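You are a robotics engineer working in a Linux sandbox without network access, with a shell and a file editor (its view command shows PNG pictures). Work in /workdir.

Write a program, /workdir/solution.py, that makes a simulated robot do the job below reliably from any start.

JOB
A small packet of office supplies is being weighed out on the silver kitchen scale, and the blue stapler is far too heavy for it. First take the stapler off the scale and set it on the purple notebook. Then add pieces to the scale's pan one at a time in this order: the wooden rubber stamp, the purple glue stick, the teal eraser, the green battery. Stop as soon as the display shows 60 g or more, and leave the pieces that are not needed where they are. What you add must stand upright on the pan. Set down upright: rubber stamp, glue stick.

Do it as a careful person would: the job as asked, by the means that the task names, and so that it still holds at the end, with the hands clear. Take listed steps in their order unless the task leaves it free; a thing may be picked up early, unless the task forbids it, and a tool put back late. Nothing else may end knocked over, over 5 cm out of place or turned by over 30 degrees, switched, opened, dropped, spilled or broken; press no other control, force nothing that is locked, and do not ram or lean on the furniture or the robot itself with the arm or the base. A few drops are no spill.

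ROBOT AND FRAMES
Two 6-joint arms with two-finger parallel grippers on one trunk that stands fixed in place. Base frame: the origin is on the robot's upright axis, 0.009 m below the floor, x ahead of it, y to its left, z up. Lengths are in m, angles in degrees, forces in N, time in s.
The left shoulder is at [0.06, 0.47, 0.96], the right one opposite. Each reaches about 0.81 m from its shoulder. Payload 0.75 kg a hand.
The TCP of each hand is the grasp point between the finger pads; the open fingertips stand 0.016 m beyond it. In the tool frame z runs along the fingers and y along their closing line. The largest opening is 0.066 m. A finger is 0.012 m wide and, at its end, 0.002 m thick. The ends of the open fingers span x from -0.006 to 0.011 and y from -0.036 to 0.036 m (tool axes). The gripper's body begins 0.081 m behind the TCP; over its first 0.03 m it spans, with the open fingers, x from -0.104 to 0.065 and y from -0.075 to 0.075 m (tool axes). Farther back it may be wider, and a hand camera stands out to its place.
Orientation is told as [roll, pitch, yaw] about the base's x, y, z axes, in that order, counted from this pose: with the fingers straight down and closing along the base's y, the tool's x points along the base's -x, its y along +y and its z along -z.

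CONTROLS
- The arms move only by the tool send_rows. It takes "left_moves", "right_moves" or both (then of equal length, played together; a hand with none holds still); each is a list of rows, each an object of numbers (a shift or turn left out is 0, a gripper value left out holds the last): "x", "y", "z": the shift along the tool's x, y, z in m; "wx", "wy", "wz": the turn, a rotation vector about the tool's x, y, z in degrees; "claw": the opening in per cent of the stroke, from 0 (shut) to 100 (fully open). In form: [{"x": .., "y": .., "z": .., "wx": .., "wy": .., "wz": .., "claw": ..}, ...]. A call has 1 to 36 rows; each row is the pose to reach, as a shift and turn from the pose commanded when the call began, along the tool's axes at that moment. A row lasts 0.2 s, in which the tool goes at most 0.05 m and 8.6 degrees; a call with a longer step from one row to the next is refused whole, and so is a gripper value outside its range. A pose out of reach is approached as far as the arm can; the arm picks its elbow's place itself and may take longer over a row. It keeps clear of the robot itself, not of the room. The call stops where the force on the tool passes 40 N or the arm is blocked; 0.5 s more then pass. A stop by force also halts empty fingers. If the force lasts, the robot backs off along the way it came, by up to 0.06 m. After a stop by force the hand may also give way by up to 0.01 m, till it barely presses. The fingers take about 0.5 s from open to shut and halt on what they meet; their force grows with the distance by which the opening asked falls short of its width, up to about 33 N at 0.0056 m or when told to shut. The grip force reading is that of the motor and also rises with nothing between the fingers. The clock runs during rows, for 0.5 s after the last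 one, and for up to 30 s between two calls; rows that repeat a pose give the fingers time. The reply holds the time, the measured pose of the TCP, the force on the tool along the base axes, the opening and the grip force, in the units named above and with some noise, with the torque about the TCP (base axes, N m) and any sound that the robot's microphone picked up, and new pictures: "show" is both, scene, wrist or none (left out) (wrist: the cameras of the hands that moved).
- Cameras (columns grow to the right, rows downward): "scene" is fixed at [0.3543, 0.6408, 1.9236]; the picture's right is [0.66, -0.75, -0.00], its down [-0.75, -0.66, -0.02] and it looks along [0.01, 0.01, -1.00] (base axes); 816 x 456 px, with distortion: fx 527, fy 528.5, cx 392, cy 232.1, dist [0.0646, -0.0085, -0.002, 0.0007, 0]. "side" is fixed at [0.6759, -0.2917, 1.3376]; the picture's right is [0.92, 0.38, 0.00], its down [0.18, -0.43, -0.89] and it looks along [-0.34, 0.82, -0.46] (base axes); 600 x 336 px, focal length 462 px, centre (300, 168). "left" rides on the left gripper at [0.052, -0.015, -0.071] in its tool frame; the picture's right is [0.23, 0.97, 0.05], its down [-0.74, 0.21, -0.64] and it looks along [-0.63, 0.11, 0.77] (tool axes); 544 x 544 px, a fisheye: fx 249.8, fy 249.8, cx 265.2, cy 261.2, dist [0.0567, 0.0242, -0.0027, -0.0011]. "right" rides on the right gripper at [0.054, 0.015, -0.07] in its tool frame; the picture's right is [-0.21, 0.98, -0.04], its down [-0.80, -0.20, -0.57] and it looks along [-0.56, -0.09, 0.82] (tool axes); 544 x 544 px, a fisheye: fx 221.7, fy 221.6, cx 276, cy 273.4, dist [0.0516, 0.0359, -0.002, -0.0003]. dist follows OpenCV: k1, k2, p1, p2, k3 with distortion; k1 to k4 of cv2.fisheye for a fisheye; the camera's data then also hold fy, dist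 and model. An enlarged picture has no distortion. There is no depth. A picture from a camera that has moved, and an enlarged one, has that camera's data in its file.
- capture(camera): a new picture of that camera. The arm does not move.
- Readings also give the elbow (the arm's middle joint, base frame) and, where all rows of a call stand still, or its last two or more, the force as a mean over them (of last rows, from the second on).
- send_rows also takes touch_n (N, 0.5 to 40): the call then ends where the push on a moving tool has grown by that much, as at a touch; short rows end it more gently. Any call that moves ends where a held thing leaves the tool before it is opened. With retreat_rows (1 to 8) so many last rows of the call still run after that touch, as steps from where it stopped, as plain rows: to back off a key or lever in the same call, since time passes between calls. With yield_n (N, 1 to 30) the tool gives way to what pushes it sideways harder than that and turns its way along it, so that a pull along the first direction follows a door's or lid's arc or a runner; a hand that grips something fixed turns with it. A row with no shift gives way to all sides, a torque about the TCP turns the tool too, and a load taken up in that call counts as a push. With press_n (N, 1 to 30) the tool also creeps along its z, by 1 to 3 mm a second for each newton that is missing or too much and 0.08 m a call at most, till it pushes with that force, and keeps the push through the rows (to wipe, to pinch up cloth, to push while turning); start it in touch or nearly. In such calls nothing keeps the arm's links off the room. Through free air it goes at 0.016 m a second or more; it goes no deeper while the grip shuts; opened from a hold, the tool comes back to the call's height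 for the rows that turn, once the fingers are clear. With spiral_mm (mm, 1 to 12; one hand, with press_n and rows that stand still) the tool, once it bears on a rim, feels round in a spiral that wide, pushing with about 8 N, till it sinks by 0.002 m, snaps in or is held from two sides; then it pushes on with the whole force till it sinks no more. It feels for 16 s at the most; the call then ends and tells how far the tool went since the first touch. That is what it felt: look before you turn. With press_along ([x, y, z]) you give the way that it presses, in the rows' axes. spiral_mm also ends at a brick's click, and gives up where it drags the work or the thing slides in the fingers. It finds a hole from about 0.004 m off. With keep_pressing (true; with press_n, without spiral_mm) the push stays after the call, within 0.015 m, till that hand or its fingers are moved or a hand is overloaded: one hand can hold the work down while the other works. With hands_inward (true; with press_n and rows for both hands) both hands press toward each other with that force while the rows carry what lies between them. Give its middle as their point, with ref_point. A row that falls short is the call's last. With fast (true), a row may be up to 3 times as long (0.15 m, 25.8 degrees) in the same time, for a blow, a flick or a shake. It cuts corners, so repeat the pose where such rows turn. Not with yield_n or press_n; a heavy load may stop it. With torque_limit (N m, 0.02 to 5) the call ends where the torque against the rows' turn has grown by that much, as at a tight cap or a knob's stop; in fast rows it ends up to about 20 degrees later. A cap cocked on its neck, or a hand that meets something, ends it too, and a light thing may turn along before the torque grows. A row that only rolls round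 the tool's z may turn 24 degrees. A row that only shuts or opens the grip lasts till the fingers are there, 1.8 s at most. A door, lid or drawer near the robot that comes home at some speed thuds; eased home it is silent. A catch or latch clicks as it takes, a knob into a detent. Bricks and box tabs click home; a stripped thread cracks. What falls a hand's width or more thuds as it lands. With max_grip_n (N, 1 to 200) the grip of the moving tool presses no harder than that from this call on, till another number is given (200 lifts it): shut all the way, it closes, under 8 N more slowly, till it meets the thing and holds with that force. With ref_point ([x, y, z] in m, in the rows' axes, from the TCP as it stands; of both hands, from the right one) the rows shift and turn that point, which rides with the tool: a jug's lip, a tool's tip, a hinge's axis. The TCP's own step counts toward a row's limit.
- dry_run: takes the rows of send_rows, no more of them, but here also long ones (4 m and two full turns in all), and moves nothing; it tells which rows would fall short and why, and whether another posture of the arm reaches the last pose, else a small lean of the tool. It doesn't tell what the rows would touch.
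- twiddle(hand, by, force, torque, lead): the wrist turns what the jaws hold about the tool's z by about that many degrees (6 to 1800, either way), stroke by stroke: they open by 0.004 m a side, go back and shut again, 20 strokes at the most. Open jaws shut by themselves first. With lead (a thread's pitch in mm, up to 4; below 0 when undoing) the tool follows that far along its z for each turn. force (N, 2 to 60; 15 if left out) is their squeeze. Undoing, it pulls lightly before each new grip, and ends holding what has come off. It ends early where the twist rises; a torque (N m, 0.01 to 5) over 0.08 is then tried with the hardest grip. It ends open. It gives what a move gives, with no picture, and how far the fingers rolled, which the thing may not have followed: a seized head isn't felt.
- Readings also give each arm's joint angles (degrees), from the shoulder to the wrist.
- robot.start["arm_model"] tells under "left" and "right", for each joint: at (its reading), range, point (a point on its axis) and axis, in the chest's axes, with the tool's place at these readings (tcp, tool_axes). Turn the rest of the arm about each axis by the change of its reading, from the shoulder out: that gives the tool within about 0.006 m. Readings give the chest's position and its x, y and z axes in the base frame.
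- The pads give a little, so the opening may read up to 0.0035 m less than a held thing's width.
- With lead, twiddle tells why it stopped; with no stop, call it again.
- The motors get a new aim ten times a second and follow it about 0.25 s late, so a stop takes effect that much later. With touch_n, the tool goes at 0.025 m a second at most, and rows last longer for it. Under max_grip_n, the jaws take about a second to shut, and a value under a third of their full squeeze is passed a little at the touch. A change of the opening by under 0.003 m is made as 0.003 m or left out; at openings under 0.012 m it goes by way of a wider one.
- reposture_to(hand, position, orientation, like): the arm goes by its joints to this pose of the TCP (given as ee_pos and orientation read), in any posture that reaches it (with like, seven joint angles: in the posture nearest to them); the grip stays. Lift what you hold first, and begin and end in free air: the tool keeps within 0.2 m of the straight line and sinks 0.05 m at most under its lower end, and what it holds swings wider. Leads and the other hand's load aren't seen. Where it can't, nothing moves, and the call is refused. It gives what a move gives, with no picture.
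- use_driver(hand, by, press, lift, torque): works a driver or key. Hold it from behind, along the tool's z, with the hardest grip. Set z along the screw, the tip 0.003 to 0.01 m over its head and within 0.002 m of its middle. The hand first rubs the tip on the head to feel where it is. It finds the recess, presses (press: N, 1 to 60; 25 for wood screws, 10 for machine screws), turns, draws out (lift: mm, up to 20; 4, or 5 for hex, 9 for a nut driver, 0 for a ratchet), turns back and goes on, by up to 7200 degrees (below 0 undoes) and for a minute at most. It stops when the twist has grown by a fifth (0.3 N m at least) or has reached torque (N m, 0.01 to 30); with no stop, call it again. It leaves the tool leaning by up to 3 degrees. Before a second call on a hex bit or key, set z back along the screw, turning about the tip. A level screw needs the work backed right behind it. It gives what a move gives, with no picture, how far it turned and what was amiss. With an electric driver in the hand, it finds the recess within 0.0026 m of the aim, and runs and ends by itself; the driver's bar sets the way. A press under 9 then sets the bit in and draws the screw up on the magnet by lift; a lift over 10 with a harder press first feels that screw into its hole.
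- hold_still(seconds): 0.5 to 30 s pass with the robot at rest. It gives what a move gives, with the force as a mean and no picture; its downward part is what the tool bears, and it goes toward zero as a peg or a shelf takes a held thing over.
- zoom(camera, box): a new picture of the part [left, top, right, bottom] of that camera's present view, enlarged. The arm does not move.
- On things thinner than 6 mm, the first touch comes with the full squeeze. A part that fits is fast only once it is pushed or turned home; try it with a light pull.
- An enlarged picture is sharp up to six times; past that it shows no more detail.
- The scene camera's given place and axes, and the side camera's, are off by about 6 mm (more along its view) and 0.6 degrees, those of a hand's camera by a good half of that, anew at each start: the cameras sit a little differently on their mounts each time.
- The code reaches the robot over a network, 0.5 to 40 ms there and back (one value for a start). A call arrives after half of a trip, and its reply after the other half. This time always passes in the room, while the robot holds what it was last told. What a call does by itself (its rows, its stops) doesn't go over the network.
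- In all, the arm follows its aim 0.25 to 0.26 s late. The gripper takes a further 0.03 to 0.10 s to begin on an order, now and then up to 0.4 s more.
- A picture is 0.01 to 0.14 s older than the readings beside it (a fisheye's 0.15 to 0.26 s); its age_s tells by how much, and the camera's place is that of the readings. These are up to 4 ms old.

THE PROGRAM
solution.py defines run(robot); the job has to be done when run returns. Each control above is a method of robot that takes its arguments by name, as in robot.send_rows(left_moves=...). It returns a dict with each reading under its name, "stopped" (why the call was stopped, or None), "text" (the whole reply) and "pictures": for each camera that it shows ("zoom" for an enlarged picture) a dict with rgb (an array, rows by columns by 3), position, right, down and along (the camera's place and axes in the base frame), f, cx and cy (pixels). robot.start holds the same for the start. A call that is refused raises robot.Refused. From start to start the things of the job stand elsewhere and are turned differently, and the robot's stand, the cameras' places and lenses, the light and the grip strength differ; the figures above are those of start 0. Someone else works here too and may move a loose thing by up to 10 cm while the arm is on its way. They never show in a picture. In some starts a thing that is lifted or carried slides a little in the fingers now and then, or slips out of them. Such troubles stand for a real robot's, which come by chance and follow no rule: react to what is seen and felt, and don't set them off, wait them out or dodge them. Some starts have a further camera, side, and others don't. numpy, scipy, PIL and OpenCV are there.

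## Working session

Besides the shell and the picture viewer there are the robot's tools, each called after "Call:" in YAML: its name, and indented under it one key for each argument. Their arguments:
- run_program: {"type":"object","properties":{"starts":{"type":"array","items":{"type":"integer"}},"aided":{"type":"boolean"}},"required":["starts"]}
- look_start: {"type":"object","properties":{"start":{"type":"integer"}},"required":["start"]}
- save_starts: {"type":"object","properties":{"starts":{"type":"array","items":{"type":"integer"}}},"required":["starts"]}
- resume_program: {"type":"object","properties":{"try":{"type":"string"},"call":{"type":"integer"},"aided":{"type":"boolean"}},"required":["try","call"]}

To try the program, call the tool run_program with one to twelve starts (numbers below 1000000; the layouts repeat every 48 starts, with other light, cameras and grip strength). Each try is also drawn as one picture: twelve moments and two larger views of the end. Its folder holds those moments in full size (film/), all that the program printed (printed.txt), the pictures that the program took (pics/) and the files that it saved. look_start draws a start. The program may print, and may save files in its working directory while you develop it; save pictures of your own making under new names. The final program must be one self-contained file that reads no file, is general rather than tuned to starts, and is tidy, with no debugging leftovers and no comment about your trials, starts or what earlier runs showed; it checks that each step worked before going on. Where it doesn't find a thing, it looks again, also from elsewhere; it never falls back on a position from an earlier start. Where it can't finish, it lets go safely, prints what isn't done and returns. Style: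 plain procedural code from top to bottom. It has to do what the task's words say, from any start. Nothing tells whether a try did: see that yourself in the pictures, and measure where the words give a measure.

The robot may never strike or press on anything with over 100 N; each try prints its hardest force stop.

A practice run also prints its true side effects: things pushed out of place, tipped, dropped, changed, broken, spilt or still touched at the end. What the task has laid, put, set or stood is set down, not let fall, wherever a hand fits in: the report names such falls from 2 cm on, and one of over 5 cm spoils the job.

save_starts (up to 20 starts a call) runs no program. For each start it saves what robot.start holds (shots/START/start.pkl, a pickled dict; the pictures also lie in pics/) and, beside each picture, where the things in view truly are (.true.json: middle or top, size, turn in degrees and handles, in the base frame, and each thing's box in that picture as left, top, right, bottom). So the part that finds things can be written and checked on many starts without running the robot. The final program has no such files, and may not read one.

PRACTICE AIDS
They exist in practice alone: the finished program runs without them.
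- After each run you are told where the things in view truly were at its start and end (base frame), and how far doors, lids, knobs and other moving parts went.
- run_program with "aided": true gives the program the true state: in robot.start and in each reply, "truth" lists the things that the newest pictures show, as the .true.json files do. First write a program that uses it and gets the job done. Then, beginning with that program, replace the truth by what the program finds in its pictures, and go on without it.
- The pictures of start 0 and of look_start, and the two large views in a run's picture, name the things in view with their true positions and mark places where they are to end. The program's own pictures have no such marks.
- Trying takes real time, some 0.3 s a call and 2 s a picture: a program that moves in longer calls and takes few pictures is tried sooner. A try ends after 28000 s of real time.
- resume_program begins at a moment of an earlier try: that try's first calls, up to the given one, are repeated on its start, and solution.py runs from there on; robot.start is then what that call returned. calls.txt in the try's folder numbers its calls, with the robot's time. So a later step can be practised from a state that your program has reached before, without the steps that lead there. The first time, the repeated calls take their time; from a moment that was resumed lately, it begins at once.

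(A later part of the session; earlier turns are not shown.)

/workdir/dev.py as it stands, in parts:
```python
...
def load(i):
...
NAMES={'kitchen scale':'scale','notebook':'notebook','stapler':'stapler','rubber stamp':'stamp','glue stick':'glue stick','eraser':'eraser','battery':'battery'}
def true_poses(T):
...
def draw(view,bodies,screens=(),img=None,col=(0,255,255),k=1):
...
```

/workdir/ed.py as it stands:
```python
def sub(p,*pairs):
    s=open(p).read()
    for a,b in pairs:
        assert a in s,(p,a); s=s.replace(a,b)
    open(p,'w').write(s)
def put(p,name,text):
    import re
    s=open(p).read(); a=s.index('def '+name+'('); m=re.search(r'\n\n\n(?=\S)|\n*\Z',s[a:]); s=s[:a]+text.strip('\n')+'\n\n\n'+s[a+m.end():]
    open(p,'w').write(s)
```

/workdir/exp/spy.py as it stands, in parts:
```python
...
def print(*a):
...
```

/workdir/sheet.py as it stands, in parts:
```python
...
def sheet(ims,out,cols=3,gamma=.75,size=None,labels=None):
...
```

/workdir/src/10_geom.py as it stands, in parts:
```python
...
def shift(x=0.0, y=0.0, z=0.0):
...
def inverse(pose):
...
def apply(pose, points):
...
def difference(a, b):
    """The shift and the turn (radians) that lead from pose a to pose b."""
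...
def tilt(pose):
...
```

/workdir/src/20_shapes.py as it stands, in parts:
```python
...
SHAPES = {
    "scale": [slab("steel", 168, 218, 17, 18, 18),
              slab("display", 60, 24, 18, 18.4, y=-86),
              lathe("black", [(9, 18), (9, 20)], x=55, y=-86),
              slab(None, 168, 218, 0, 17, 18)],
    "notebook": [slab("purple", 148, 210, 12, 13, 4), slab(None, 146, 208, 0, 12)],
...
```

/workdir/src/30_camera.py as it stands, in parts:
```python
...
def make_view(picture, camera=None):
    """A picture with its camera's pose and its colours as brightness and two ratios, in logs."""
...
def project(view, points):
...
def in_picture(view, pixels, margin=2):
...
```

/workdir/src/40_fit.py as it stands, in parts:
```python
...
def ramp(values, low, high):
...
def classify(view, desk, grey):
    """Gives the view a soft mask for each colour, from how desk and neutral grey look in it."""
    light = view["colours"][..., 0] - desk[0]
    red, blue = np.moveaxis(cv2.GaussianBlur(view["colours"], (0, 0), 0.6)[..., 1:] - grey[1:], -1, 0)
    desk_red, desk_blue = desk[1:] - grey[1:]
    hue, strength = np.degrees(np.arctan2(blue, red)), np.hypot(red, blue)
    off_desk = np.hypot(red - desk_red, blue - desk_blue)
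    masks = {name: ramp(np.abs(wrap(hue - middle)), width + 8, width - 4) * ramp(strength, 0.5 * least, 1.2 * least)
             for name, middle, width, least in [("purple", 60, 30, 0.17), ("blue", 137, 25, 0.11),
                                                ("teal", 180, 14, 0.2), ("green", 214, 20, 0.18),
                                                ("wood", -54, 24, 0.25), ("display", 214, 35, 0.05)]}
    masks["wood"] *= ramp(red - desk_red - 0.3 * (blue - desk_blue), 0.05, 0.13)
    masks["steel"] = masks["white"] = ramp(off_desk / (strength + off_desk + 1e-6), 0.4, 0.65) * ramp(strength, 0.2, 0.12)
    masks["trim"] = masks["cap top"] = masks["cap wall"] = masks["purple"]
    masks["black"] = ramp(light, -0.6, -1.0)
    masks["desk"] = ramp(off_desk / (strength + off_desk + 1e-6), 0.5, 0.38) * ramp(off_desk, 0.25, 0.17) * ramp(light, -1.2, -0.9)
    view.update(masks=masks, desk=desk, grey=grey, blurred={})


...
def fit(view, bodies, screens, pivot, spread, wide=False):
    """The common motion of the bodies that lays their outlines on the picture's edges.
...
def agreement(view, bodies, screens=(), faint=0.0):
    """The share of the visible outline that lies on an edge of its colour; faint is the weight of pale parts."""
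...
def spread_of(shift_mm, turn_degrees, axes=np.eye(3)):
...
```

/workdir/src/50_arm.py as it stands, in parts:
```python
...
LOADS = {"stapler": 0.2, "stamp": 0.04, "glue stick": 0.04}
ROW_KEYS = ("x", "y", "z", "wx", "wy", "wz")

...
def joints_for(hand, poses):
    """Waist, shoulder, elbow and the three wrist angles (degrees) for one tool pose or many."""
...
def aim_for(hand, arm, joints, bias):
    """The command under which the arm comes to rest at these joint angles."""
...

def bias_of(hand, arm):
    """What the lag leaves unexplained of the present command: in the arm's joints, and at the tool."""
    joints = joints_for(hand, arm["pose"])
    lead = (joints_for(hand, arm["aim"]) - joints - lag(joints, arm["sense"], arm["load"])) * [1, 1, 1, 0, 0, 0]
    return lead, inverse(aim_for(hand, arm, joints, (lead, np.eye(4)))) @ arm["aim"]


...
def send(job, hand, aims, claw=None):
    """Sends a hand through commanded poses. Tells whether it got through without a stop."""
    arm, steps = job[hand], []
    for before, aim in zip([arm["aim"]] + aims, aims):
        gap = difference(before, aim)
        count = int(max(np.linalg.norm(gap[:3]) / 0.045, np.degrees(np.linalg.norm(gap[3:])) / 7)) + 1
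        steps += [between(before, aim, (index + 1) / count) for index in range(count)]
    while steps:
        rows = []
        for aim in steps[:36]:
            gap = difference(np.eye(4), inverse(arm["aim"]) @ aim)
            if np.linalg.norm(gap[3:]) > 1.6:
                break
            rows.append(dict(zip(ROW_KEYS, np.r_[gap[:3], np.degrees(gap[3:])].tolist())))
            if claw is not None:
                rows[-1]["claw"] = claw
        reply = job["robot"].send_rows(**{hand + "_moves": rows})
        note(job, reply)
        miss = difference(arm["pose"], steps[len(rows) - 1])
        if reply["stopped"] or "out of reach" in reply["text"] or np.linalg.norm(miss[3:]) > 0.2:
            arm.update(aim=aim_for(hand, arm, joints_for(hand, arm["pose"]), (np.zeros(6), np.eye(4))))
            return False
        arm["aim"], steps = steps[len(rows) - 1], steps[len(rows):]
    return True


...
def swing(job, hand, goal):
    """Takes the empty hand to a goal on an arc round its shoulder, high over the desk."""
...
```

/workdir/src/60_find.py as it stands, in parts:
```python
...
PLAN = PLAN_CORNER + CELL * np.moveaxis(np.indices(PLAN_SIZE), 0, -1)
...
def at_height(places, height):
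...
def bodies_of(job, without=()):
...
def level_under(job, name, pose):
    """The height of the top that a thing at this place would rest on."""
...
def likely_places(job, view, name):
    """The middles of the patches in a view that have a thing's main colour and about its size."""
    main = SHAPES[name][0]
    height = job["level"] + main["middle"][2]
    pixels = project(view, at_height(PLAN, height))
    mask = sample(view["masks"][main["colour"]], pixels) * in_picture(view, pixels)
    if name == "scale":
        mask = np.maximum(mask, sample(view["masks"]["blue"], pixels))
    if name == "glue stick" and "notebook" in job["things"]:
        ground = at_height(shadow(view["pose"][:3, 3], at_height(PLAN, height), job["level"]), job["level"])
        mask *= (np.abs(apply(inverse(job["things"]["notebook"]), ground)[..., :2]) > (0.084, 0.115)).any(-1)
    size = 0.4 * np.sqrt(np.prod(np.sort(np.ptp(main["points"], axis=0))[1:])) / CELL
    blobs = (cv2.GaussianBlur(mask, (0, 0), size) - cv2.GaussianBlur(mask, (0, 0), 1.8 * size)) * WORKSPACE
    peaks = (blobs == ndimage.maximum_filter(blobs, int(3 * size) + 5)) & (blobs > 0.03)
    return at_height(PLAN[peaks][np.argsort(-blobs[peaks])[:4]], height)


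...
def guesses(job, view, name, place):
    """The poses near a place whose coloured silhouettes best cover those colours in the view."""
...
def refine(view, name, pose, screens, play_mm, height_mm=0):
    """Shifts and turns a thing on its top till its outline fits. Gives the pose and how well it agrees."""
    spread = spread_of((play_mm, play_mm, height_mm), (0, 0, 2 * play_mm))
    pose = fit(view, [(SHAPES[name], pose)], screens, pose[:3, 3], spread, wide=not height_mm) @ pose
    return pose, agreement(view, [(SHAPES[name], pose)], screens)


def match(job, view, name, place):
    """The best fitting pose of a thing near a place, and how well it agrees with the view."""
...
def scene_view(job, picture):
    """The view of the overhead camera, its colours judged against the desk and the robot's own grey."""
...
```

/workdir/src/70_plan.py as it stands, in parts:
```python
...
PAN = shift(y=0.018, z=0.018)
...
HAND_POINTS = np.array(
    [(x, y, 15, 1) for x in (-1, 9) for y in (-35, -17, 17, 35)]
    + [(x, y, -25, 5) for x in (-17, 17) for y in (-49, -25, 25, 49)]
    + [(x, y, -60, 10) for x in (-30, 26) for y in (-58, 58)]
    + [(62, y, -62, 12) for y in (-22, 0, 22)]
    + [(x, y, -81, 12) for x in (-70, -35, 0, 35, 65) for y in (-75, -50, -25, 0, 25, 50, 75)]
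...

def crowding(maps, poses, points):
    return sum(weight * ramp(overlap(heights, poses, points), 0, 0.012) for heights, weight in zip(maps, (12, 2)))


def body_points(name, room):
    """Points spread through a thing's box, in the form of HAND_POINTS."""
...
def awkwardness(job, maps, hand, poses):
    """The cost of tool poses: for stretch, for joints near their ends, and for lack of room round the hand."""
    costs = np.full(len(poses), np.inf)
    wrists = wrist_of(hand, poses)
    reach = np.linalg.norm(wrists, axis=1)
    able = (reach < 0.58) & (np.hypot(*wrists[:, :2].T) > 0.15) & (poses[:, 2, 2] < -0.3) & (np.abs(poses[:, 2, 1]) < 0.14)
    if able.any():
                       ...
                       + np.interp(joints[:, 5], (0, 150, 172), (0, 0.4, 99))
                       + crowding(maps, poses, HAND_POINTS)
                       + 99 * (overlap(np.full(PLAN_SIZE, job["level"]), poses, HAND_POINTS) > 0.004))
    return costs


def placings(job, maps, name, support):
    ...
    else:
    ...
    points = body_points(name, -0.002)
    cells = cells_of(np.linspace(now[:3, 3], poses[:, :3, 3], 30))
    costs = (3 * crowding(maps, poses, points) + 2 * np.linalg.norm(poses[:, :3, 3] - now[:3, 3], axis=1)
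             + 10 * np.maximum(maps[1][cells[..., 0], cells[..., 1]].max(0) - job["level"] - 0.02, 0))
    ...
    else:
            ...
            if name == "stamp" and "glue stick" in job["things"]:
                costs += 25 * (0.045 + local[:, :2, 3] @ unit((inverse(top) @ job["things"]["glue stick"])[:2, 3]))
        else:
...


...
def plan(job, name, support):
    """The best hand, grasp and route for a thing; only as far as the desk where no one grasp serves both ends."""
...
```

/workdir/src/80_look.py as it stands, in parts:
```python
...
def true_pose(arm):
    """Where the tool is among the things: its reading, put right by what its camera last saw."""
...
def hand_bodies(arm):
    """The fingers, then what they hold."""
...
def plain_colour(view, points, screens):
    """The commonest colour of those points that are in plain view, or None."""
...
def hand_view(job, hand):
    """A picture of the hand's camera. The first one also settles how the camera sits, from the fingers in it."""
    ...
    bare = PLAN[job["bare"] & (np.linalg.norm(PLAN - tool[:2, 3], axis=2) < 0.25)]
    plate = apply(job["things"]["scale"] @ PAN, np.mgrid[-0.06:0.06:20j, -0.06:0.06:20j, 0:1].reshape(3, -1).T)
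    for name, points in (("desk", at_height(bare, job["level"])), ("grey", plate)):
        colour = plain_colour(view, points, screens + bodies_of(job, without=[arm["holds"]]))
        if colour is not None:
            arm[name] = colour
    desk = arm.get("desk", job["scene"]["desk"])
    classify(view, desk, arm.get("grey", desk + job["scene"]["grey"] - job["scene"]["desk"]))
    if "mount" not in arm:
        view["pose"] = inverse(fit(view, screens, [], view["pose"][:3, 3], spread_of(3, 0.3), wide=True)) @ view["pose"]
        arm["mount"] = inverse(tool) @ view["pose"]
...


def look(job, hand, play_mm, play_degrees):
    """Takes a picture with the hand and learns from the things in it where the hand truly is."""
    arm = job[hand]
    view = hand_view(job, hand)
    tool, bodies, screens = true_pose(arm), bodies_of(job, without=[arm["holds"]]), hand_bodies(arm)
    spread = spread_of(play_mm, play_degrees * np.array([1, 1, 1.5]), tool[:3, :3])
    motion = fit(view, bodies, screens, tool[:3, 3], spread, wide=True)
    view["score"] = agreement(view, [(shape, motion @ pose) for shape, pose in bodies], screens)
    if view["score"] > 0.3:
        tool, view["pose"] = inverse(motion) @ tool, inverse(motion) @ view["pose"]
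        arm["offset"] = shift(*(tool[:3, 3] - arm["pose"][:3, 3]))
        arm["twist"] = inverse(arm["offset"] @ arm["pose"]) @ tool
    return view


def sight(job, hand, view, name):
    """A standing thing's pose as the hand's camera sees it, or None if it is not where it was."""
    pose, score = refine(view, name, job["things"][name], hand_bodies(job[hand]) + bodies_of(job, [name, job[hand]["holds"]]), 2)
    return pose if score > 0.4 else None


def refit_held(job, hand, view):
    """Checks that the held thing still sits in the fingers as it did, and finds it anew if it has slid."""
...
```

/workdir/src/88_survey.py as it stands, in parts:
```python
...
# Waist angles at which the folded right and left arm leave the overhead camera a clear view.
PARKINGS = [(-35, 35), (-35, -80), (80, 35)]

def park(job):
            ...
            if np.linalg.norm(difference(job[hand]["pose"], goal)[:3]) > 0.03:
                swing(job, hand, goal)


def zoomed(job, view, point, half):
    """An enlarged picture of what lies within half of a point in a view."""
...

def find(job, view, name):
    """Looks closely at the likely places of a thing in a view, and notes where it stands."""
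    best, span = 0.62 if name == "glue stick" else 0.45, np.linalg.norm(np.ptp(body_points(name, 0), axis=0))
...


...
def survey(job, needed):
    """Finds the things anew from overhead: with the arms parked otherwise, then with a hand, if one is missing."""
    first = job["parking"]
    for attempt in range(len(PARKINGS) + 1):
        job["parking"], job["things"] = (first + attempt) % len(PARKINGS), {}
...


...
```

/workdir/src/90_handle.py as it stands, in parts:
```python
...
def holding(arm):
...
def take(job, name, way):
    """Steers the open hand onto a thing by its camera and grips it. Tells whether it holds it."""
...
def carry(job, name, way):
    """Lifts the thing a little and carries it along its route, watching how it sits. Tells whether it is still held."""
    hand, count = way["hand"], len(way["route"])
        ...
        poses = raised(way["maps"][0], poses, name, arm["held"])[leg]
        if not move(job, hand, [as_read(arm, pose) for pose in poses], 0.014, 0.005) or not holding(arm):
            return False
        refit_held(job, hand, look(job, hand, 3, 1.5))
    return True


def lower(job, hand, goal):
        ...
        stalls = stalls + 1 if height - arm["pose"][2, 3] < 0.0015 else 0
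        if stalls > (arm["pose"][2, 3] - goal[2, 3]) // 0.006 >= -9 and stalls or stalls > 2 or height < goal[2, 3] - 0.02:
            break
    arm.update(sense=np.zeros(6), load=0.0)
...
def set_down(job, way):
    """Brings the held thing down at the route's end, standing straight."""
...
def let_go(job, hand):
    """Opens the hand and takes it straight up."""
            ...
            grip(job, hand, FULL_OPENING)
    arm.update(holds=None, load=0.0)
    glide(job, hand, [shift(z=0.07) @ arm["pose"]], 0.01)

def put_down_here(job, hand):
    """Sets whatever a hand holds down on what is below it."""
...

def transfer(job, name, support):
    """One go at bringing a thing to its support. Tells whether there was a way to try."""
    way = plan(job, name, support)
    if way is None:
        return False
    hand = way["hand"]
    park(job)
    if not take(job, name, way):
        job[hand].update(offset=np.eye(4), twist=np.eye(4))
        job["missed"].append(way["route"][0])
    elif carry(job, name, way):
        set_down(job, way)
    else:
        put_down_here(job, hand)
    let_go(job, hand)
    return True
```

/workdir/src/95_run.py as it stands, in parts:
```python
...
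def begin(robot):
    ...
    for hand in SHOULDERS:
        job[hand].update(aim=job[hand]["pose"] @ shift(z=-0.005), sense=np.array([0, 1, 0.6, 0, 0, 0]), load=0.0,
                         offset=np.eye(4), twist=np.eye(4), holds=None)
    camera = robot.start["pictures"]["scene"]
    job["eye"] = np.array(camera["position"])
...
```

View /workdir/tmp/a.png

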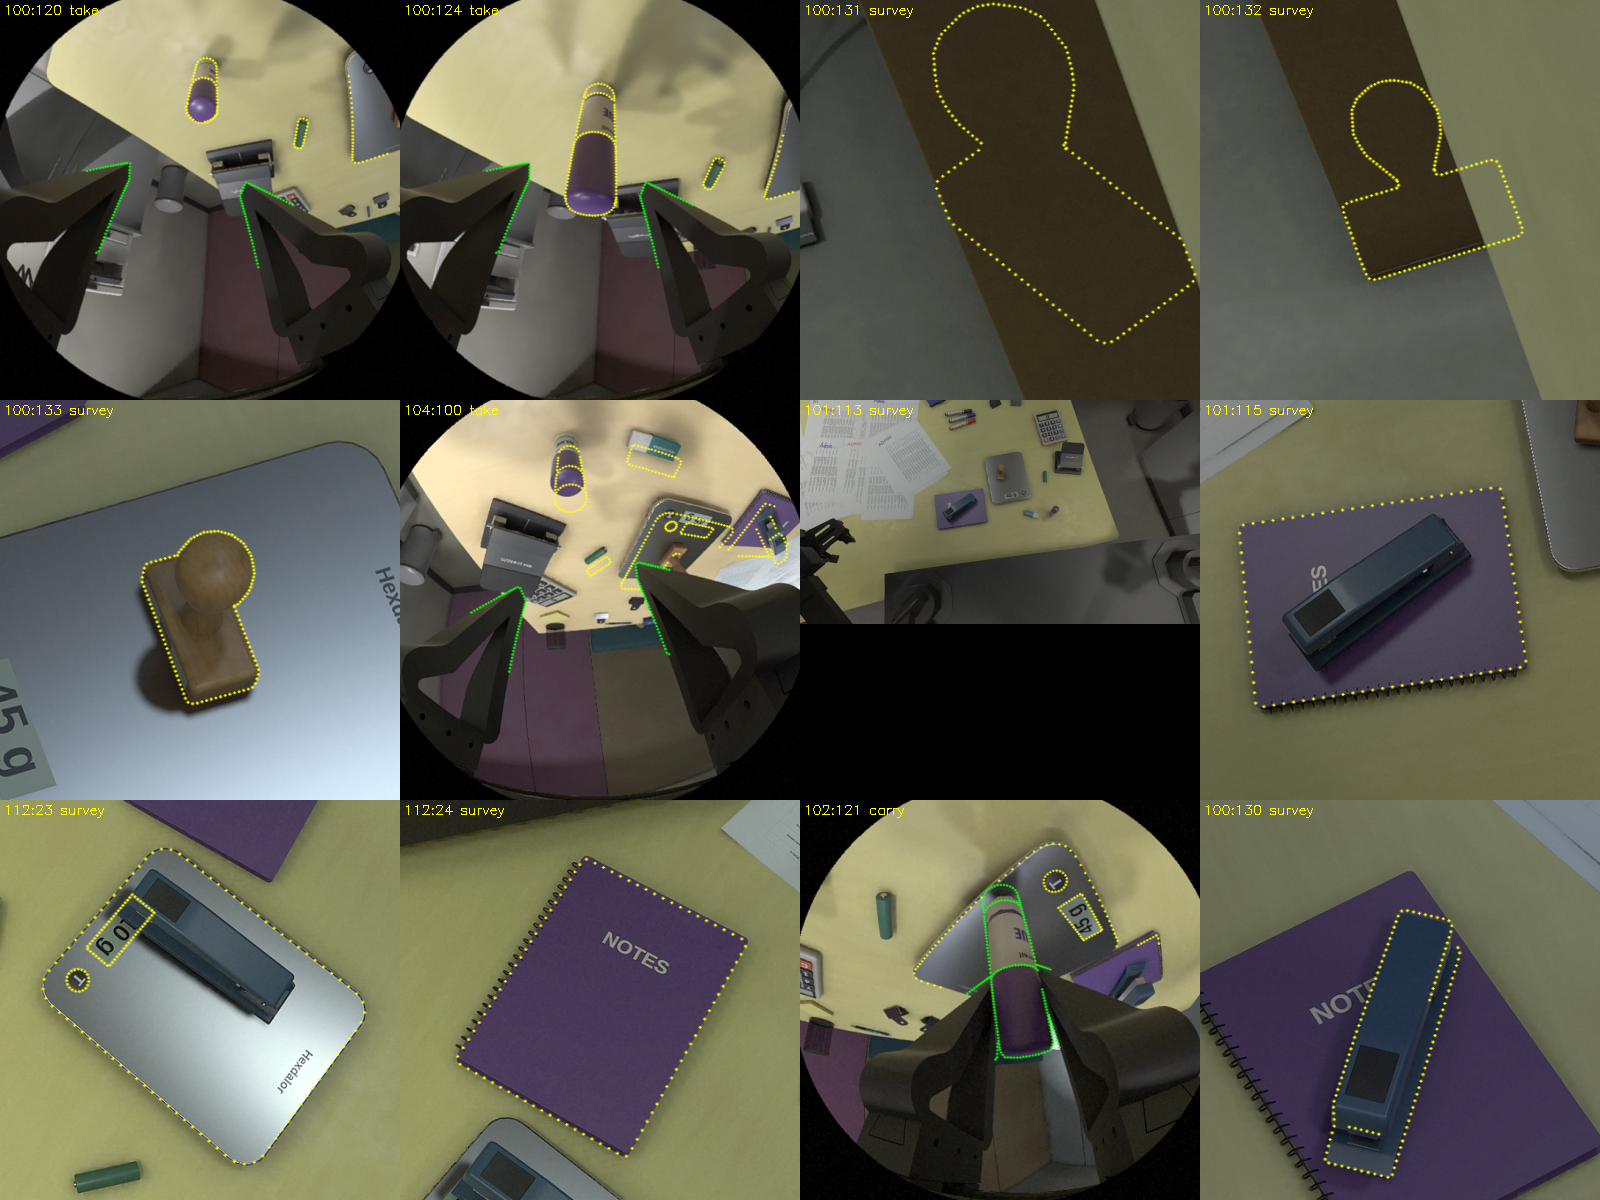

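```bash
cd /workdir && cat > tmp/relook.py <<'E'
from dev import *
import sys
class Fake:
    def capture(s,camera): return s.r
out=[];A=[]
for d in sorted(glob.glob('runs/'+sys.argv[1])):
    L=pickle.load(open(d+'/log.pkl','rb')); T=open(d+'/trace.txt').read().split('\n'); SG={int(l.split()[0]):l.split('sight ')[1].split(' 0.')[0].split(' 1.')[0] for l in T if 'sight' in l}; n=0
    for i,(t,m,k,r) in enumerate(L):
        if 'survey' in r: S=r
        if i+1 not in SG: continue
        n+=1
        if n>16: break
        job=dict(r['before_look'],robot=Fake(),scene=S['scene'],bare=S['bare']); job['robot'].r=r; h=r['args_look'][0]; name=SG[i+1]
        if tilt(job['things'][name])>9: continue
        v=look(job,*r['args_look']); scr=hand_bodies(job[h])+bodies_of(job,[name]); p,sc=refine(v,name,job['things'][name],scr,2); s1=agreement(v,[(SHAPES[name],p)],scr,1.)
        A.append((v['score'],sc,s1))
        if min(v['score'],sc,s1)<float(sys.argv[2]): out.append('%s:%d %s %.2f %.2f %.2f'%(d.split('start')[1],i+1,name[:5],v['score'],sc,s1))
print(len(A),np.mean(A,0),' | '.join(out))
E
python -c "exec(open('tmp/relook.py').read())" '00[89]*' .7
python - <<'E'
from ed import *
sub('src/40_fit.py',('("purple", 60, 30, 0.17)','("purple", 52, 38, 0.17)'))
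put('src/80_look.py','look','''
def look(job, hand, play_mm, play_degrees):
    """Takes a picture with the hand and learns from the things in it where the hand truly is."""
    arm = job[hand]
    view = hand_view(job, hand)
    tool, bodies, screens = true_pose(arm), bodies_of(job, without=[arm["holds"]]), hand_bodies(arm)
    view["score"], back = 0.35, np.eye(4)
    for wider, freer in ((1, 1), (1.5, 0.5), (0.5, 0.5), (1.5, 1.5), (0.7, 1.3)):
        spread = spread_of(wider * play_mm, freer * play_degrees * np.array([1, 1, 1.5]), tool[:3, :3])
        motion = fit(view, bodies, screens, tool[:3, 3], spread, wide=True)
        score = agreement(view, [(shape, motion @ pose) for shape, pose in bodies], screens, faint=0.3)
        if score > view["score"] + 0.05:
            view["score"], back = score, inverse(motion)
        if view["score"] > 0.7:
            break
    tool, view["pose"] = back @ tool, back @ view["pose"]
    arm["offset"] = shift(*(tool[:3, 3] - arm["pose"][:3, 3]))
    arm["twist"] = inverse(arm["offset"] @ arm["pose"]) @ tool
    return view
''')
sub('src/60_find.py',('return pose, agreement(view, [(SHAPES[name], pose)], screens)','return pose, agreement(view, [(SHAPES[name], pose)], screens, faint=0.3)'))
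E
python -c "exec(open('tmp/relook.py').read())" '00[89]*' .7
```

```text
127 [0.818 0.847 0.851] 105:19 stapl 0.50 0.45 0.45 | 105:97 glue  0.41 0.43 0.41 | 96:110 glue  0.77 0.69 0.58 | 97:25 stapl 0.33 0.13 0.13 | 97:48 stapl 0.64 0.61 0.61 | 99:18 stapl 0.58 0.59 0.59 | 100:21 stapl 0.23 0.02 0.02 | 100:120 glue  0.76 0.65 0.66 | 100:122 glue  0.66 0.51 0.60 | 100:124 glue  0.54 0.38 0.59 | 101:23 stapl 0.15 0.06 0.06 | 102:22 stapl 0.52 0.47 0.47 | 102:108 glue  0.70 0.62 0.71 | 104:100 glue  0.28 0.07 0.32 | 108:18 stapl 0.60 0.59 0.59 | 112:19 stapl 0.23 0.02 0.02 | 112:114 glue  0.69 0.81 0.76 | 112:116 glue  0.67 0.68 0.72 | 112:118 glue  0.64 0.61 0.74 | 112:156 glue  0.75 0.53 0.60 | 112:158 glue  0.72 0.61 0.66
127 [0.832 0.867 0.867] 105:19 stapl 0.50 0.45 0.45 | 105:97 glue  0.58 0.61 0.66 | 96:110 glue  0.78 0.77 0.67 | 97:25 stapl 0.35 0.18 0.18 | 97:48 stapl 0.64 0.61 0.61 | 99:18 stapl 0.58 0.59 0.59 | 100:21 stapl 0.35 0.02 0.02 | 100:120 glue  0.75 0.65 0.64 | 100:122 glue  0.70 0.59 0.65 | 100:124 glue  0.62 0.51 0.62 | 101:23 stapl 0.35 0.06 0.06 | 102:22 stapl 0.71 0.69 0.69 | 104:100 glue  0.35 0.19 0.32 | 108:18 stapl 0.67 0.62 0.62 | 112:19 stapl 0.35 0.02 0.02 | 112:156 glue  0.75 0.58 0.63
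```

Call:
save_starts:
  starts: [60,61,62,63,64,65,66,67,68,69,70,71,72,73,74,75,76,77,78,79]

```text
shots/60: start.pkl, pics/000_scene.true.json, pics/000_right.true.json, pics/000_left.true.json, pics/000_side.true.json
shots/61: start.pkl, pics/000_scene.true.json, pics/000_right.true.json, pics/000_left.true.json, pics/000_side.true.json
shots/62: start.pkl, pics/000_scene.true.json, pics/000_right.true.json, pics/000_left.true.json, pics/000_side.true.json
shots/63: start.pkl, pics/000_scene.true.json, pics/000_right.true.json, pics/000_left.true.json, pics/000_side.true.json
shots/64: start.pkl, pics/000_scene.true.json, pics/000_right.true.json, pics/000_left.true.json, pics/000_side.true.json
shots/65: start.pkl, pics/000_scene.true.json, pics/000_right.true.json, pics/000_left.true.json, pics/000_side.true.json
shots/66: start.pkl, pics/000_scene.true.json, pics/000_right.true.json, pics/000_left.true.json, pics/000_side.true.json
shots/67: start.pkl, pics/000_scene.true.json, pics/000_right.true.json, pics/000_left.true.json, pics/000_side.true.json
shots/68: start.pkl, pics/000_scene.true.json, pics/000_right.true.json, pics/000_left.true.json, pics/000_side.true.json
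shots/69: start.pkl, pics/000_scene.true.json, pics/000_right.true.json, pics/000_left.true.json, pics/000_side.true.json
shots/70: start.pkl, pics/000_scene.true.json, pics/000_right.true.json, pics/000_left.true.json, pics/000_side.true.json
shots/71: start.pkl, pics/000_scene.true.json, pics/000_right.true.json, pics/000_left.true.json, pics/000_side.true.json
shots/72: start.pkl, pics/000_scene.true.json, pics/000_right.true.json, pics/000_left.true.json, pics/000_side.true.json
shots/73: start.pkl, pics/000_scene.true.json, pics/000_right.true.json, pics/000_left.true.json, pics/000_side.true.json
shots/74: start.pkl, pics/000_scene.true.json, pics/000_right.true.json, pics/000_left.true.json, pics/000_side.true.json
shots/75: start.pkl, pics/000_scene.true.json, pics/000_right.true.json, pics/000_left.true.json, pics/000_side.true.json
shots/76: start.pkl, pics/000_scene.true.json, pics/000_right.true.json, pics/000_left.true.json, pics/000_side.true.json
shots/77: start.pkl, pics/000_scene.true.json, pics/000_right.true.json, pics/000_left.true.json, pics/000_side.true.json
shots/78: start.pkl, pics/000_scene.true.json, pics/000_right.true.json, pics/000_left.true.json, pics/000_side.true.json
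shots/79: start.pkl, pics/000_scene.true.json, pics/000_right.true.json, pics/000_left.true.json, pics/000_side.true.json
```

```bash
cd /workdir && cat > masks.py <<'E'
from dev import *
import sys
ims=[];lab=[]
for a in sys.argv[1:]:
    run,idx=a.split(':'); d=sorted(glob.glob(f'runs/*_start{run}'))[-1]; L=pickle.load(open(d+'/log.pkl','rb'))
    for i in eval('['+idx+']'):
        t,n,k,r=L[i-1]; v=make_view(list(r['pictures'].values())[0])
        S=next(x[3] for x in L[i-1:] if 'survey' in x[3])['scene']
        c=r.get('view',S); classify(v,c['desk'],c['grey']); print(run,i,'desk',c['desk'],'grey',c['grey'],'d-g',(c['desk']-c['grey'])[1:],'scene d-g',(S['desk']-S['grey'])[1:])
        m=sum(v['masks'][q][...,None]*np.array(col) for q,col in (('purple',(255,0,255)),('blue',(255,0,0)),('wood',(0,128,255)),('teal',(128,128,0)),('green',(0,255,0)),('steel',(90,90,90))))
        im=np.clip(m,0,255).astype(np.uint8); rgb=np.ascontiguousarray(v['rgb'][...,::-1])
        if 'state' in r:
            job=r['state']; arm=job[k['camera']]; v['pose']=r['view']['pose']
            rgb=draw(v,hand_bodies(arm),img=draw(v,bodies_of(job,[arm['holds']]),hand_bodies(arm)),col=(0,255,0)); print('mount',difference(inverse(arm['pose'])@v['given'],arm['mount'])*[1e3,1e3,1e3,57,57,57])
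        elif r.get('match') and r['match'][2][0] is not None: rgb=draw(v,[(SHAPES[r['match'][0]],r['match'][2][0])])
        if n=='zoom': H,W=im.shape[:2]; im=im[:,(W-H)//2:(W+H)//2]; rgb=rgb[:,(W-H)//2:(W+H)//2]
        ims+=[rgb,im]; lab+=[f'{run}:{i}','']
sheet(ims,'tmp/a.png',4,size=380,labels=lab)
E
python masks.py 104:100 100:124 112:156 101:116
```

```text
104 100 desk [ 5.188  0.112 -0.298] grey [ 4.423  0.268 -0.347] d-g [-0.156  0.049] scene d-g [ 0.143 -0.312]
mount [ 1.501  0.824 -1.569 -0.202  0.116  0.187]
100 124 desk [ 5.021  0.045 -0.379] grey [ 4.515 -0.07   0.058] d-g [ 0.115 -0.436] scene d-g [ 0.018 -0.389]
mount [-2.143 -0.913 -0.367  0.06  -0.049 -0.085]
112 156 desk [ 4.892  0.056 -0.554] grey [ 4.392  0.066 -0.118] d-g [-0.01  -0.436] scene d-g [ 0.02 -0.46]
mount [ 0.714  1.343 -2.796  0.147  0.097 -0.218]
101 116 desk [ 4.508  0.016 -0.446] grey [ 3.682  0.006 -0.038] d-g [ 0.01  -0.408] scene d-g [ 0.01  -0.408]
```

View /workdir/tmp/a.png

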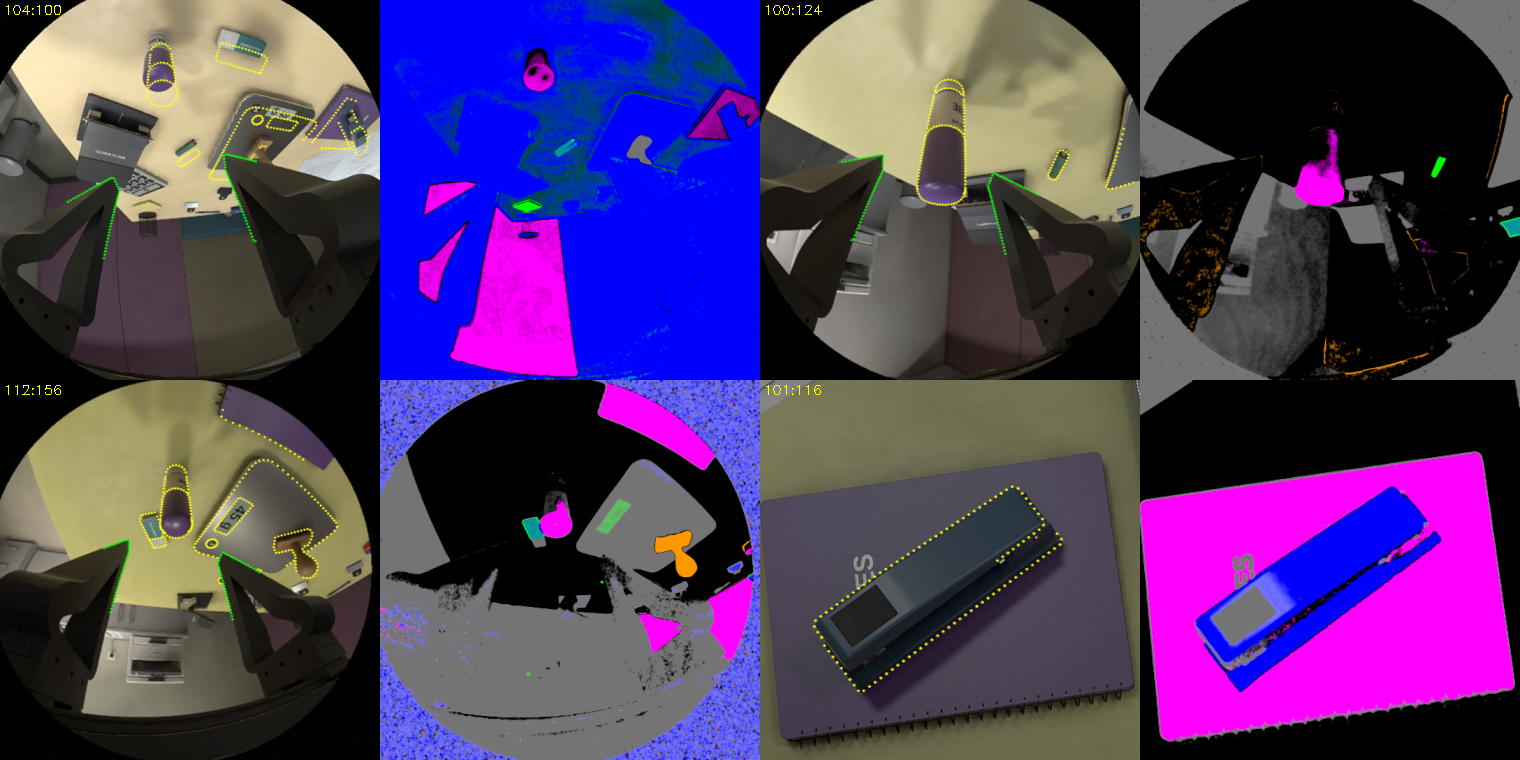

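```bash
cd /workdir && python - <<'E'
from ed import *
sub('src/80_look.py',('''    classify(view, desk, arm.get("grey", desk + job["scene"]["grey"] - job["scene"]["desk"]))
''','''    grey = desk + job["scene"]["grey"] - job["scene"]["desk"]
    classify(view, desk, np.clip(arm.get("grey", grey), grey - GP, grey + GP))
'''))
E
for g in 0 0.03 0.06; do python -c "
import dev; dev.GP=$g
exec(open('tmp/relook.py').read())" '00[89]*' .6 & done; wait
cat > tmp/hyp.py <<'E'
from dev import *
import sys
for d in sorted(glob.glob('runs/'+sys.argv[1])):
    L=pickle.load(open(d+'/log.pkl','rb')); out=[]; n=0; seen=[]
    for i,(t,m,k,r) in enumerate(L):
        if 'survey' in r: n+=1
        if n>5: break
        name=r.get('match',[0])[0]
        if name not in('stapler','stamp') or r['match'][2][1]<.45: continue
        if any(np.linalg.norm(r['match'][1]-q)<.008 for q in seen): continue
        seen.append(r['match'][1])
        S=next(x[3] for x in L[i:] if 'survey' in x[3]); job=dict(S['survey']); order=list(SHAPES); job['things']={a:b for a,b in job['things'].items() if order.index(a)<order.index(name)}
        z=make_view(r['pictures']['zoom']); classify(z,**S['scene']); H=[]
        for c,p in guesses(job,z,name,r['match'][1]):
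            p,sc=refine(z,name,p,bodies_of(job),3); H.append((sc+2*c,'%.0f/%.0f%s'%(100*c,100*sc,'L'*int(tilt(p)>9))))
        out.append('%d%s '%(i+1,name[3])+' '.join(h[1] for h in sorted(H)[::-1][:3]))
    print(d[14:],' | '.join(out))
E
python -c "exec(open('tmp/hyp.py').read())" '00[89]*'
```

```text
127 [0.838 0.867 0.867] 105:19 stapl 0.52 0.46 0.46 | 105:97 glue  0.60 0.58 0.64 | 97:25 stapl 0.35 0.19 0.19 | 100:21 stapl 0.35 0.02 0.02 | 100:124 glue  0.64 0.56 0.65 | 101:23 stapl 0.35 0.06 0.06 | 112:19 stapl 0.35 0.02 0.02 | 112:156 glue  0.75 0.58 0.63
127 [0.836 0.87  0.869] 105:19 stapl 0.50 0.45 0.45 | 105:97 glue  0.58 0.61 0.66 | 97:25 stapl 0.35 0.18 0.18 | 99:18 stapl 0.58 0.60 0.60 | 100:21 stapl 0.35 0.02 0.02 | 100:122 glue  0.71 0.59 0.65 | 100:124 glue  0.62 0.54 0.64 | 101:23 stapl 0.35 0.06 0.06 | 112:19 stapl 0.35 0.02 0.02 | 112:156 glue  0.75 0.58 0.63
127 [0.839 0.867 0.867] 105:19 stapl 0.43 0.35 0.35 | 105:97 glue  0.40 0.41 0.39 | 100:21 stapl 0.35 0.05 0.05 | 101:23 stapl 0.35 0.01 0.01 | 112:19 stapl 0.35 0.00 0.00 | 112:156 glue  0.76 0.56 0.62
105 7p 100/100 72/90 | 8m 100/98 100/96 | 45p 100/96 71/61 | 87m 100/100 100/100 82/30L
96 8p 100/65 80/42 | 9m 100/96 100/95 72/29L | 52p 100/81 73/59 | 97m 100/74 100/74
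97 7p 100/99 72/90 | 8m 100/100 100/99 76/27L | 66p 100/92 | 107p 100/85 74/57 | 158m 100/95 100/95
99 7p 100/98 | 8m 100/100 100/100 71/32L | 45p 100/99 74/83 | 88m 100/87 100/86
100 7p 100/62 84/35L 81/20 | 11m 100/100 100/98 | 27p 100/67 83/32L 83/12 | 70p 100/88 | 112m 100/63 100/63 75/31L
101 7p 100/97 74/76 | 8m 100/99 100/99 75/25L | 29p 100/98 71/85 | 71p 100/72 74/62 | 118p 100/90L 91/54L 83/57L | 119m 100/92 100/91 78/25L
102 7p 100/100 72/84 | 8m 100/100 100/100 74/35L | 48p 100/90 | 96m 100/77 100/76
103 7p 100/91 | 8m 100/100 100/100 | 48p 100/95 72/51 | 92m 100/83 100/80
104 7p 100/94 70/67 | 8m 100/97 100/97 71/47L | 46p 100/83 | 92m 100/85 100/82 76/29L
108 7p 100/91 78/55 | 8m 100/91 100/90 | 45p 100/62 75/51 | 91m 100/96 100/95 75/34L
112 8p 100/82 77/49 | 9m 100/78 100/78 | 26p 100/73 83/38 70/25L | 63p 100/90 83/69 | 107m 100/72 100/71 74/37L
98 7p 100/99 | 8m 100/100 100/100 76/31L | 49p 100/98 | 93m 100/93 100/92 81/29L
```

```bash
cd /workdir && python - <<'E'
from ed import *
sub('src/80_look.py',('''    plate = apply(job["things"]["scale"] @ PAN, np.mgrid[-0.06:0.06:20j, -0.06:0.06:20j, 0:1].reshape(3, -1).T)
    for name, points in (("desk", at_height(bare, job["level"])), ("grey", plate)):
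        colour = plain_colour(view, points, screens + bodies_of(job, without=[arm["holds"]]))
        if colour is not None:
            arm[name] = colour
    desk = arm.get("desk", job["scene"]["desk"])
    grey = desk + job["scene"]["grey"] - job["scene"]["desk"]
    classify(view, desk, np.clip(arm.get("grey", grey), grey - GP, grey + GP))
''','''    desk = plain_colour(view, at_height(bare, job["level"]), screens + bodies_of(job, without=[arm["holds"]]))
    arm["desk"] = arm.get("desk", job["scene"]["desk"]) if desk is None else desk
    classify(view, arm["desk"], arm["desk"] + job["scene"]["grey"] - job["scene"]["desk"])
'''))
put('src/80_look.py','sight','''
def sight(job, hand, view, name):
    """A standing thing's pose as the hand's camera sees it, or None if it is not where it was."""
    screens = hand_bodies(job[hand]) + bodies_of(job, without=[name, job[hand]["holds"]])
    pose, score = refine(view, name, job["things"][name], screens, 2)
    return pose if score > 0.33 else None
''')
sub('src/60_find.py',('''    peaks = (blobs ==''','''    if name != "scale" and "scale" in job["things"]:
        blobs *= ramp(np.linalg.norm(PLAN - job["things"]["scale"][:2, 3], axis=2), 0.6, 0.35)
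    peaks = (blobs =='''),('[:4]], height)','[:5]], height)'))
put('src/88_survey.py','find','''
def find(job, view, name, expected=None):
    """Looks closely where a thing is expected and at its likely places in a view, and notes where it stands."""
    corners, places = body_points(name, 0)[:, :3], list(likely_places(job, view, name))
    if expected is not None:
        places.insert(0, apply(expected, SHAPES[name][0]["middle"]))
    best = 0.62 if name == "glue stick" else 0.45
    for place in places:
        closer = zoomed(job, view, place, 0.5 * np.linalg.norm(np.ptp(corners, axis=0)) + 0.03)
        pose, score = match(job, closer, name, place)
        if pose is None:
            continue
        if name == "scale" and "bare" not in job:
            pose, score = refine(closer, name, pose, [], 10, height_mm=20)
        score *= ramp(in_picture(view, project(view, apply(pose, corners))).mean(), 0.3, 0.7)
        if score > best:
            best, job["things"][name] = score, pose
            if score > 0.7 or (score > 0.55 and place is places[0]):
                break
''')
sub('src/88_survey.py',('PARKINGS = [(-35, 35), (-35, -80), (80, 35)]','PARKINGS = [(0, 15), (20, -80), (80, 15)]'),
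('''    first = job["parking"]
''','''    first, expected = job["parking"], job["things"]
'''),('''            find(job, view, name)
            job["level"]''','''            find(job, view, name, expected.get(name))
            job["level"]'''),
('''                swing(job, hand, goal)
''','''                swing(job, hand, goal)
        guess_aim(hand, job[hand])
'''))
sub('src/50_arm.py',('''            arm.update(aim=aim_for(hand, arm, joints_for(hand, arm["pose"]), (np.zeros(6), np.eye(4))))
''','''            arm["sense"] = SUNK
            guess_aim(hand, arm)
'''),('''def bias_of(''','''def guess_aim(hand, arm):
    arm["aim"] = aim_for(hand, arm, joints_for(hand, arm["pose"]), (np.zeros(6), np.eye(4)))


def bias_of('''),('ROW_KEYS = ','SUNK = np.array([0, 1, 0.6, 0, 0, 0])\nROW_KEYS = '))
sub('src/95_run.py',('''        job[hand].update(aim=job[hand]["pose"] @ shift(z=-0.005), sense=np.array([0, 1, 0.6, 0, 0, 0]), load=0.0,
                         offset=np.eye(4), twist=np.eye(4), holds=None)
''','''        job[hand].update(sense=SUNK, load=0.0, offset=np.eye(4), twist=np.eye(4), holds=None)
        guess_aim(hand, job[hand])
'''))
sub('src/70_plan.py',('def crowding(maps, poses, points):','def crowding(maps, poses, points, weights):'),('zip(maps, (12, 2))','zip(maps, weights)'),('poses, HAND_POINTS)\n                       + 99','poses, HAND_POINTS, (12, 2))\n                       + 99'),('3 * crowding(maps, poses, points)','crowding(maps, poses, points, (40, 2))'),('costs += 25 *','costs += 50 *'))
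sub('src/90_handle.py',('''        if stalls > (arm["pose"][2, 3] - goal[2, 3]) // 0.006 >= -9 and stalls or stalls > 2 or height < goal[2, 3] - 0.02:
''','''        if stalls >= (1 if height < goal[2, 3] + 0.005 else 2) or height < goal[2, 3] - 0.02:
'''),('''    arm.update(holds=None, load=0.0)
''','''    if arm["holds"]:
        job["things"][arm["holds"]] = true_pose(arm) @ arm["held"]
    arm.update(holds=None, load=0.0)
'''),('''Tells whether it is still held."""''','''Gives the last view, or None."""'''),('''or not holding(arm):
            return False
        refit_held(job, hand, look(job, hand, 3, 1.5))
    return True
''','''or not holding(arm):
            return None
        view = look(job, hand, 3, 1.5)
        refit_held(job, hand, view)
    return view
'''))
put('src/90_handle.py','transfer','''
def transfer(job, name, support):
    """One go at bringing a thing to its support. Tells whether there was a way to try."""
    way = plan(job, name, support)
    if way is None:
        return False
    hand, by_desk = way["hand"], level_under(job, name, way["route"][-1] @ way["held"]) == job["level"]
    park(job)
    if take(job, name, way):
        view = carry(job, name, way)
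        if view and not by_desk and sight(job, hand, view, support) is None:
            job["missed"].append(way["route"][0])
            way["route"] = way["route"][::-1]
            view = carry(job, name, way)
        if view:
            set_down(job, way)
        else:
            put_down_here(job, hand)
    else:
        job["missed"].append(way["route"][0])
        job[hand].update(offset=np.eye(4), twist=np.eye(4))
    let_go(job, hand)
    return True
''')
E
./mk.sh exp/spy.py; cat > tmp/cand.py <<'E'
from dev import *
import sys
bad=[]; N=0
for i in eval(sys.argv[1]):
    s,T=load(i); P=true_poses(T); seen={t['name'] for t in json.load(open(f'shots/{i}/pics/000_scene.true.json'))['things']}
    job={'level':.75,'things':{}}; v=scene_view(job,s['pictures']['scene'])
    for k,n in NAMES.items():
        if n in P and n not in('battery','eraser'):
            u=project(v,apply(P[n],body_points(n,0)[:,:3])); f=in_picture(v,u).mean()
            if f<1: bad.append('%d %s OUT %.2f'%(i,n,f))
        if k in seen and n not in('battery','eraser'):
            c=likely_places(job,v,n); d=np.linalg.norm(c[:,:2]-apply(P[n],SHAPES[n][0]['middle'])[:2],axis=1); N+=1
            ok=np.nonzero(d<{'scale':.09,'notebook':.09,'stapler':.06}.get(n,.035))[0]
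            if not len(ok) or ok[0]>1: bad.append('%d %s %s'%(i,n,ok[:1]))
        if n in P: job['things'][n]=P[n]
print(N,bad)
E
python -c "exec(open('tmp/cand.py').read())" 'range(80)'
```

```text
395 ['2 notebook OUT 0.94', '23 scale [2]', '35 scale [2]', '42 scale [2]', '59 notebook OUT 0.93', '66 notebook OUT 0.94', '68 scale [2]', '69 notebook OUT 0.96', '70 scale [2]', '72 notebook OUT 0.98', '73 scale [2]', '74 notebook OUT 0.90', '74 stamp []']
```

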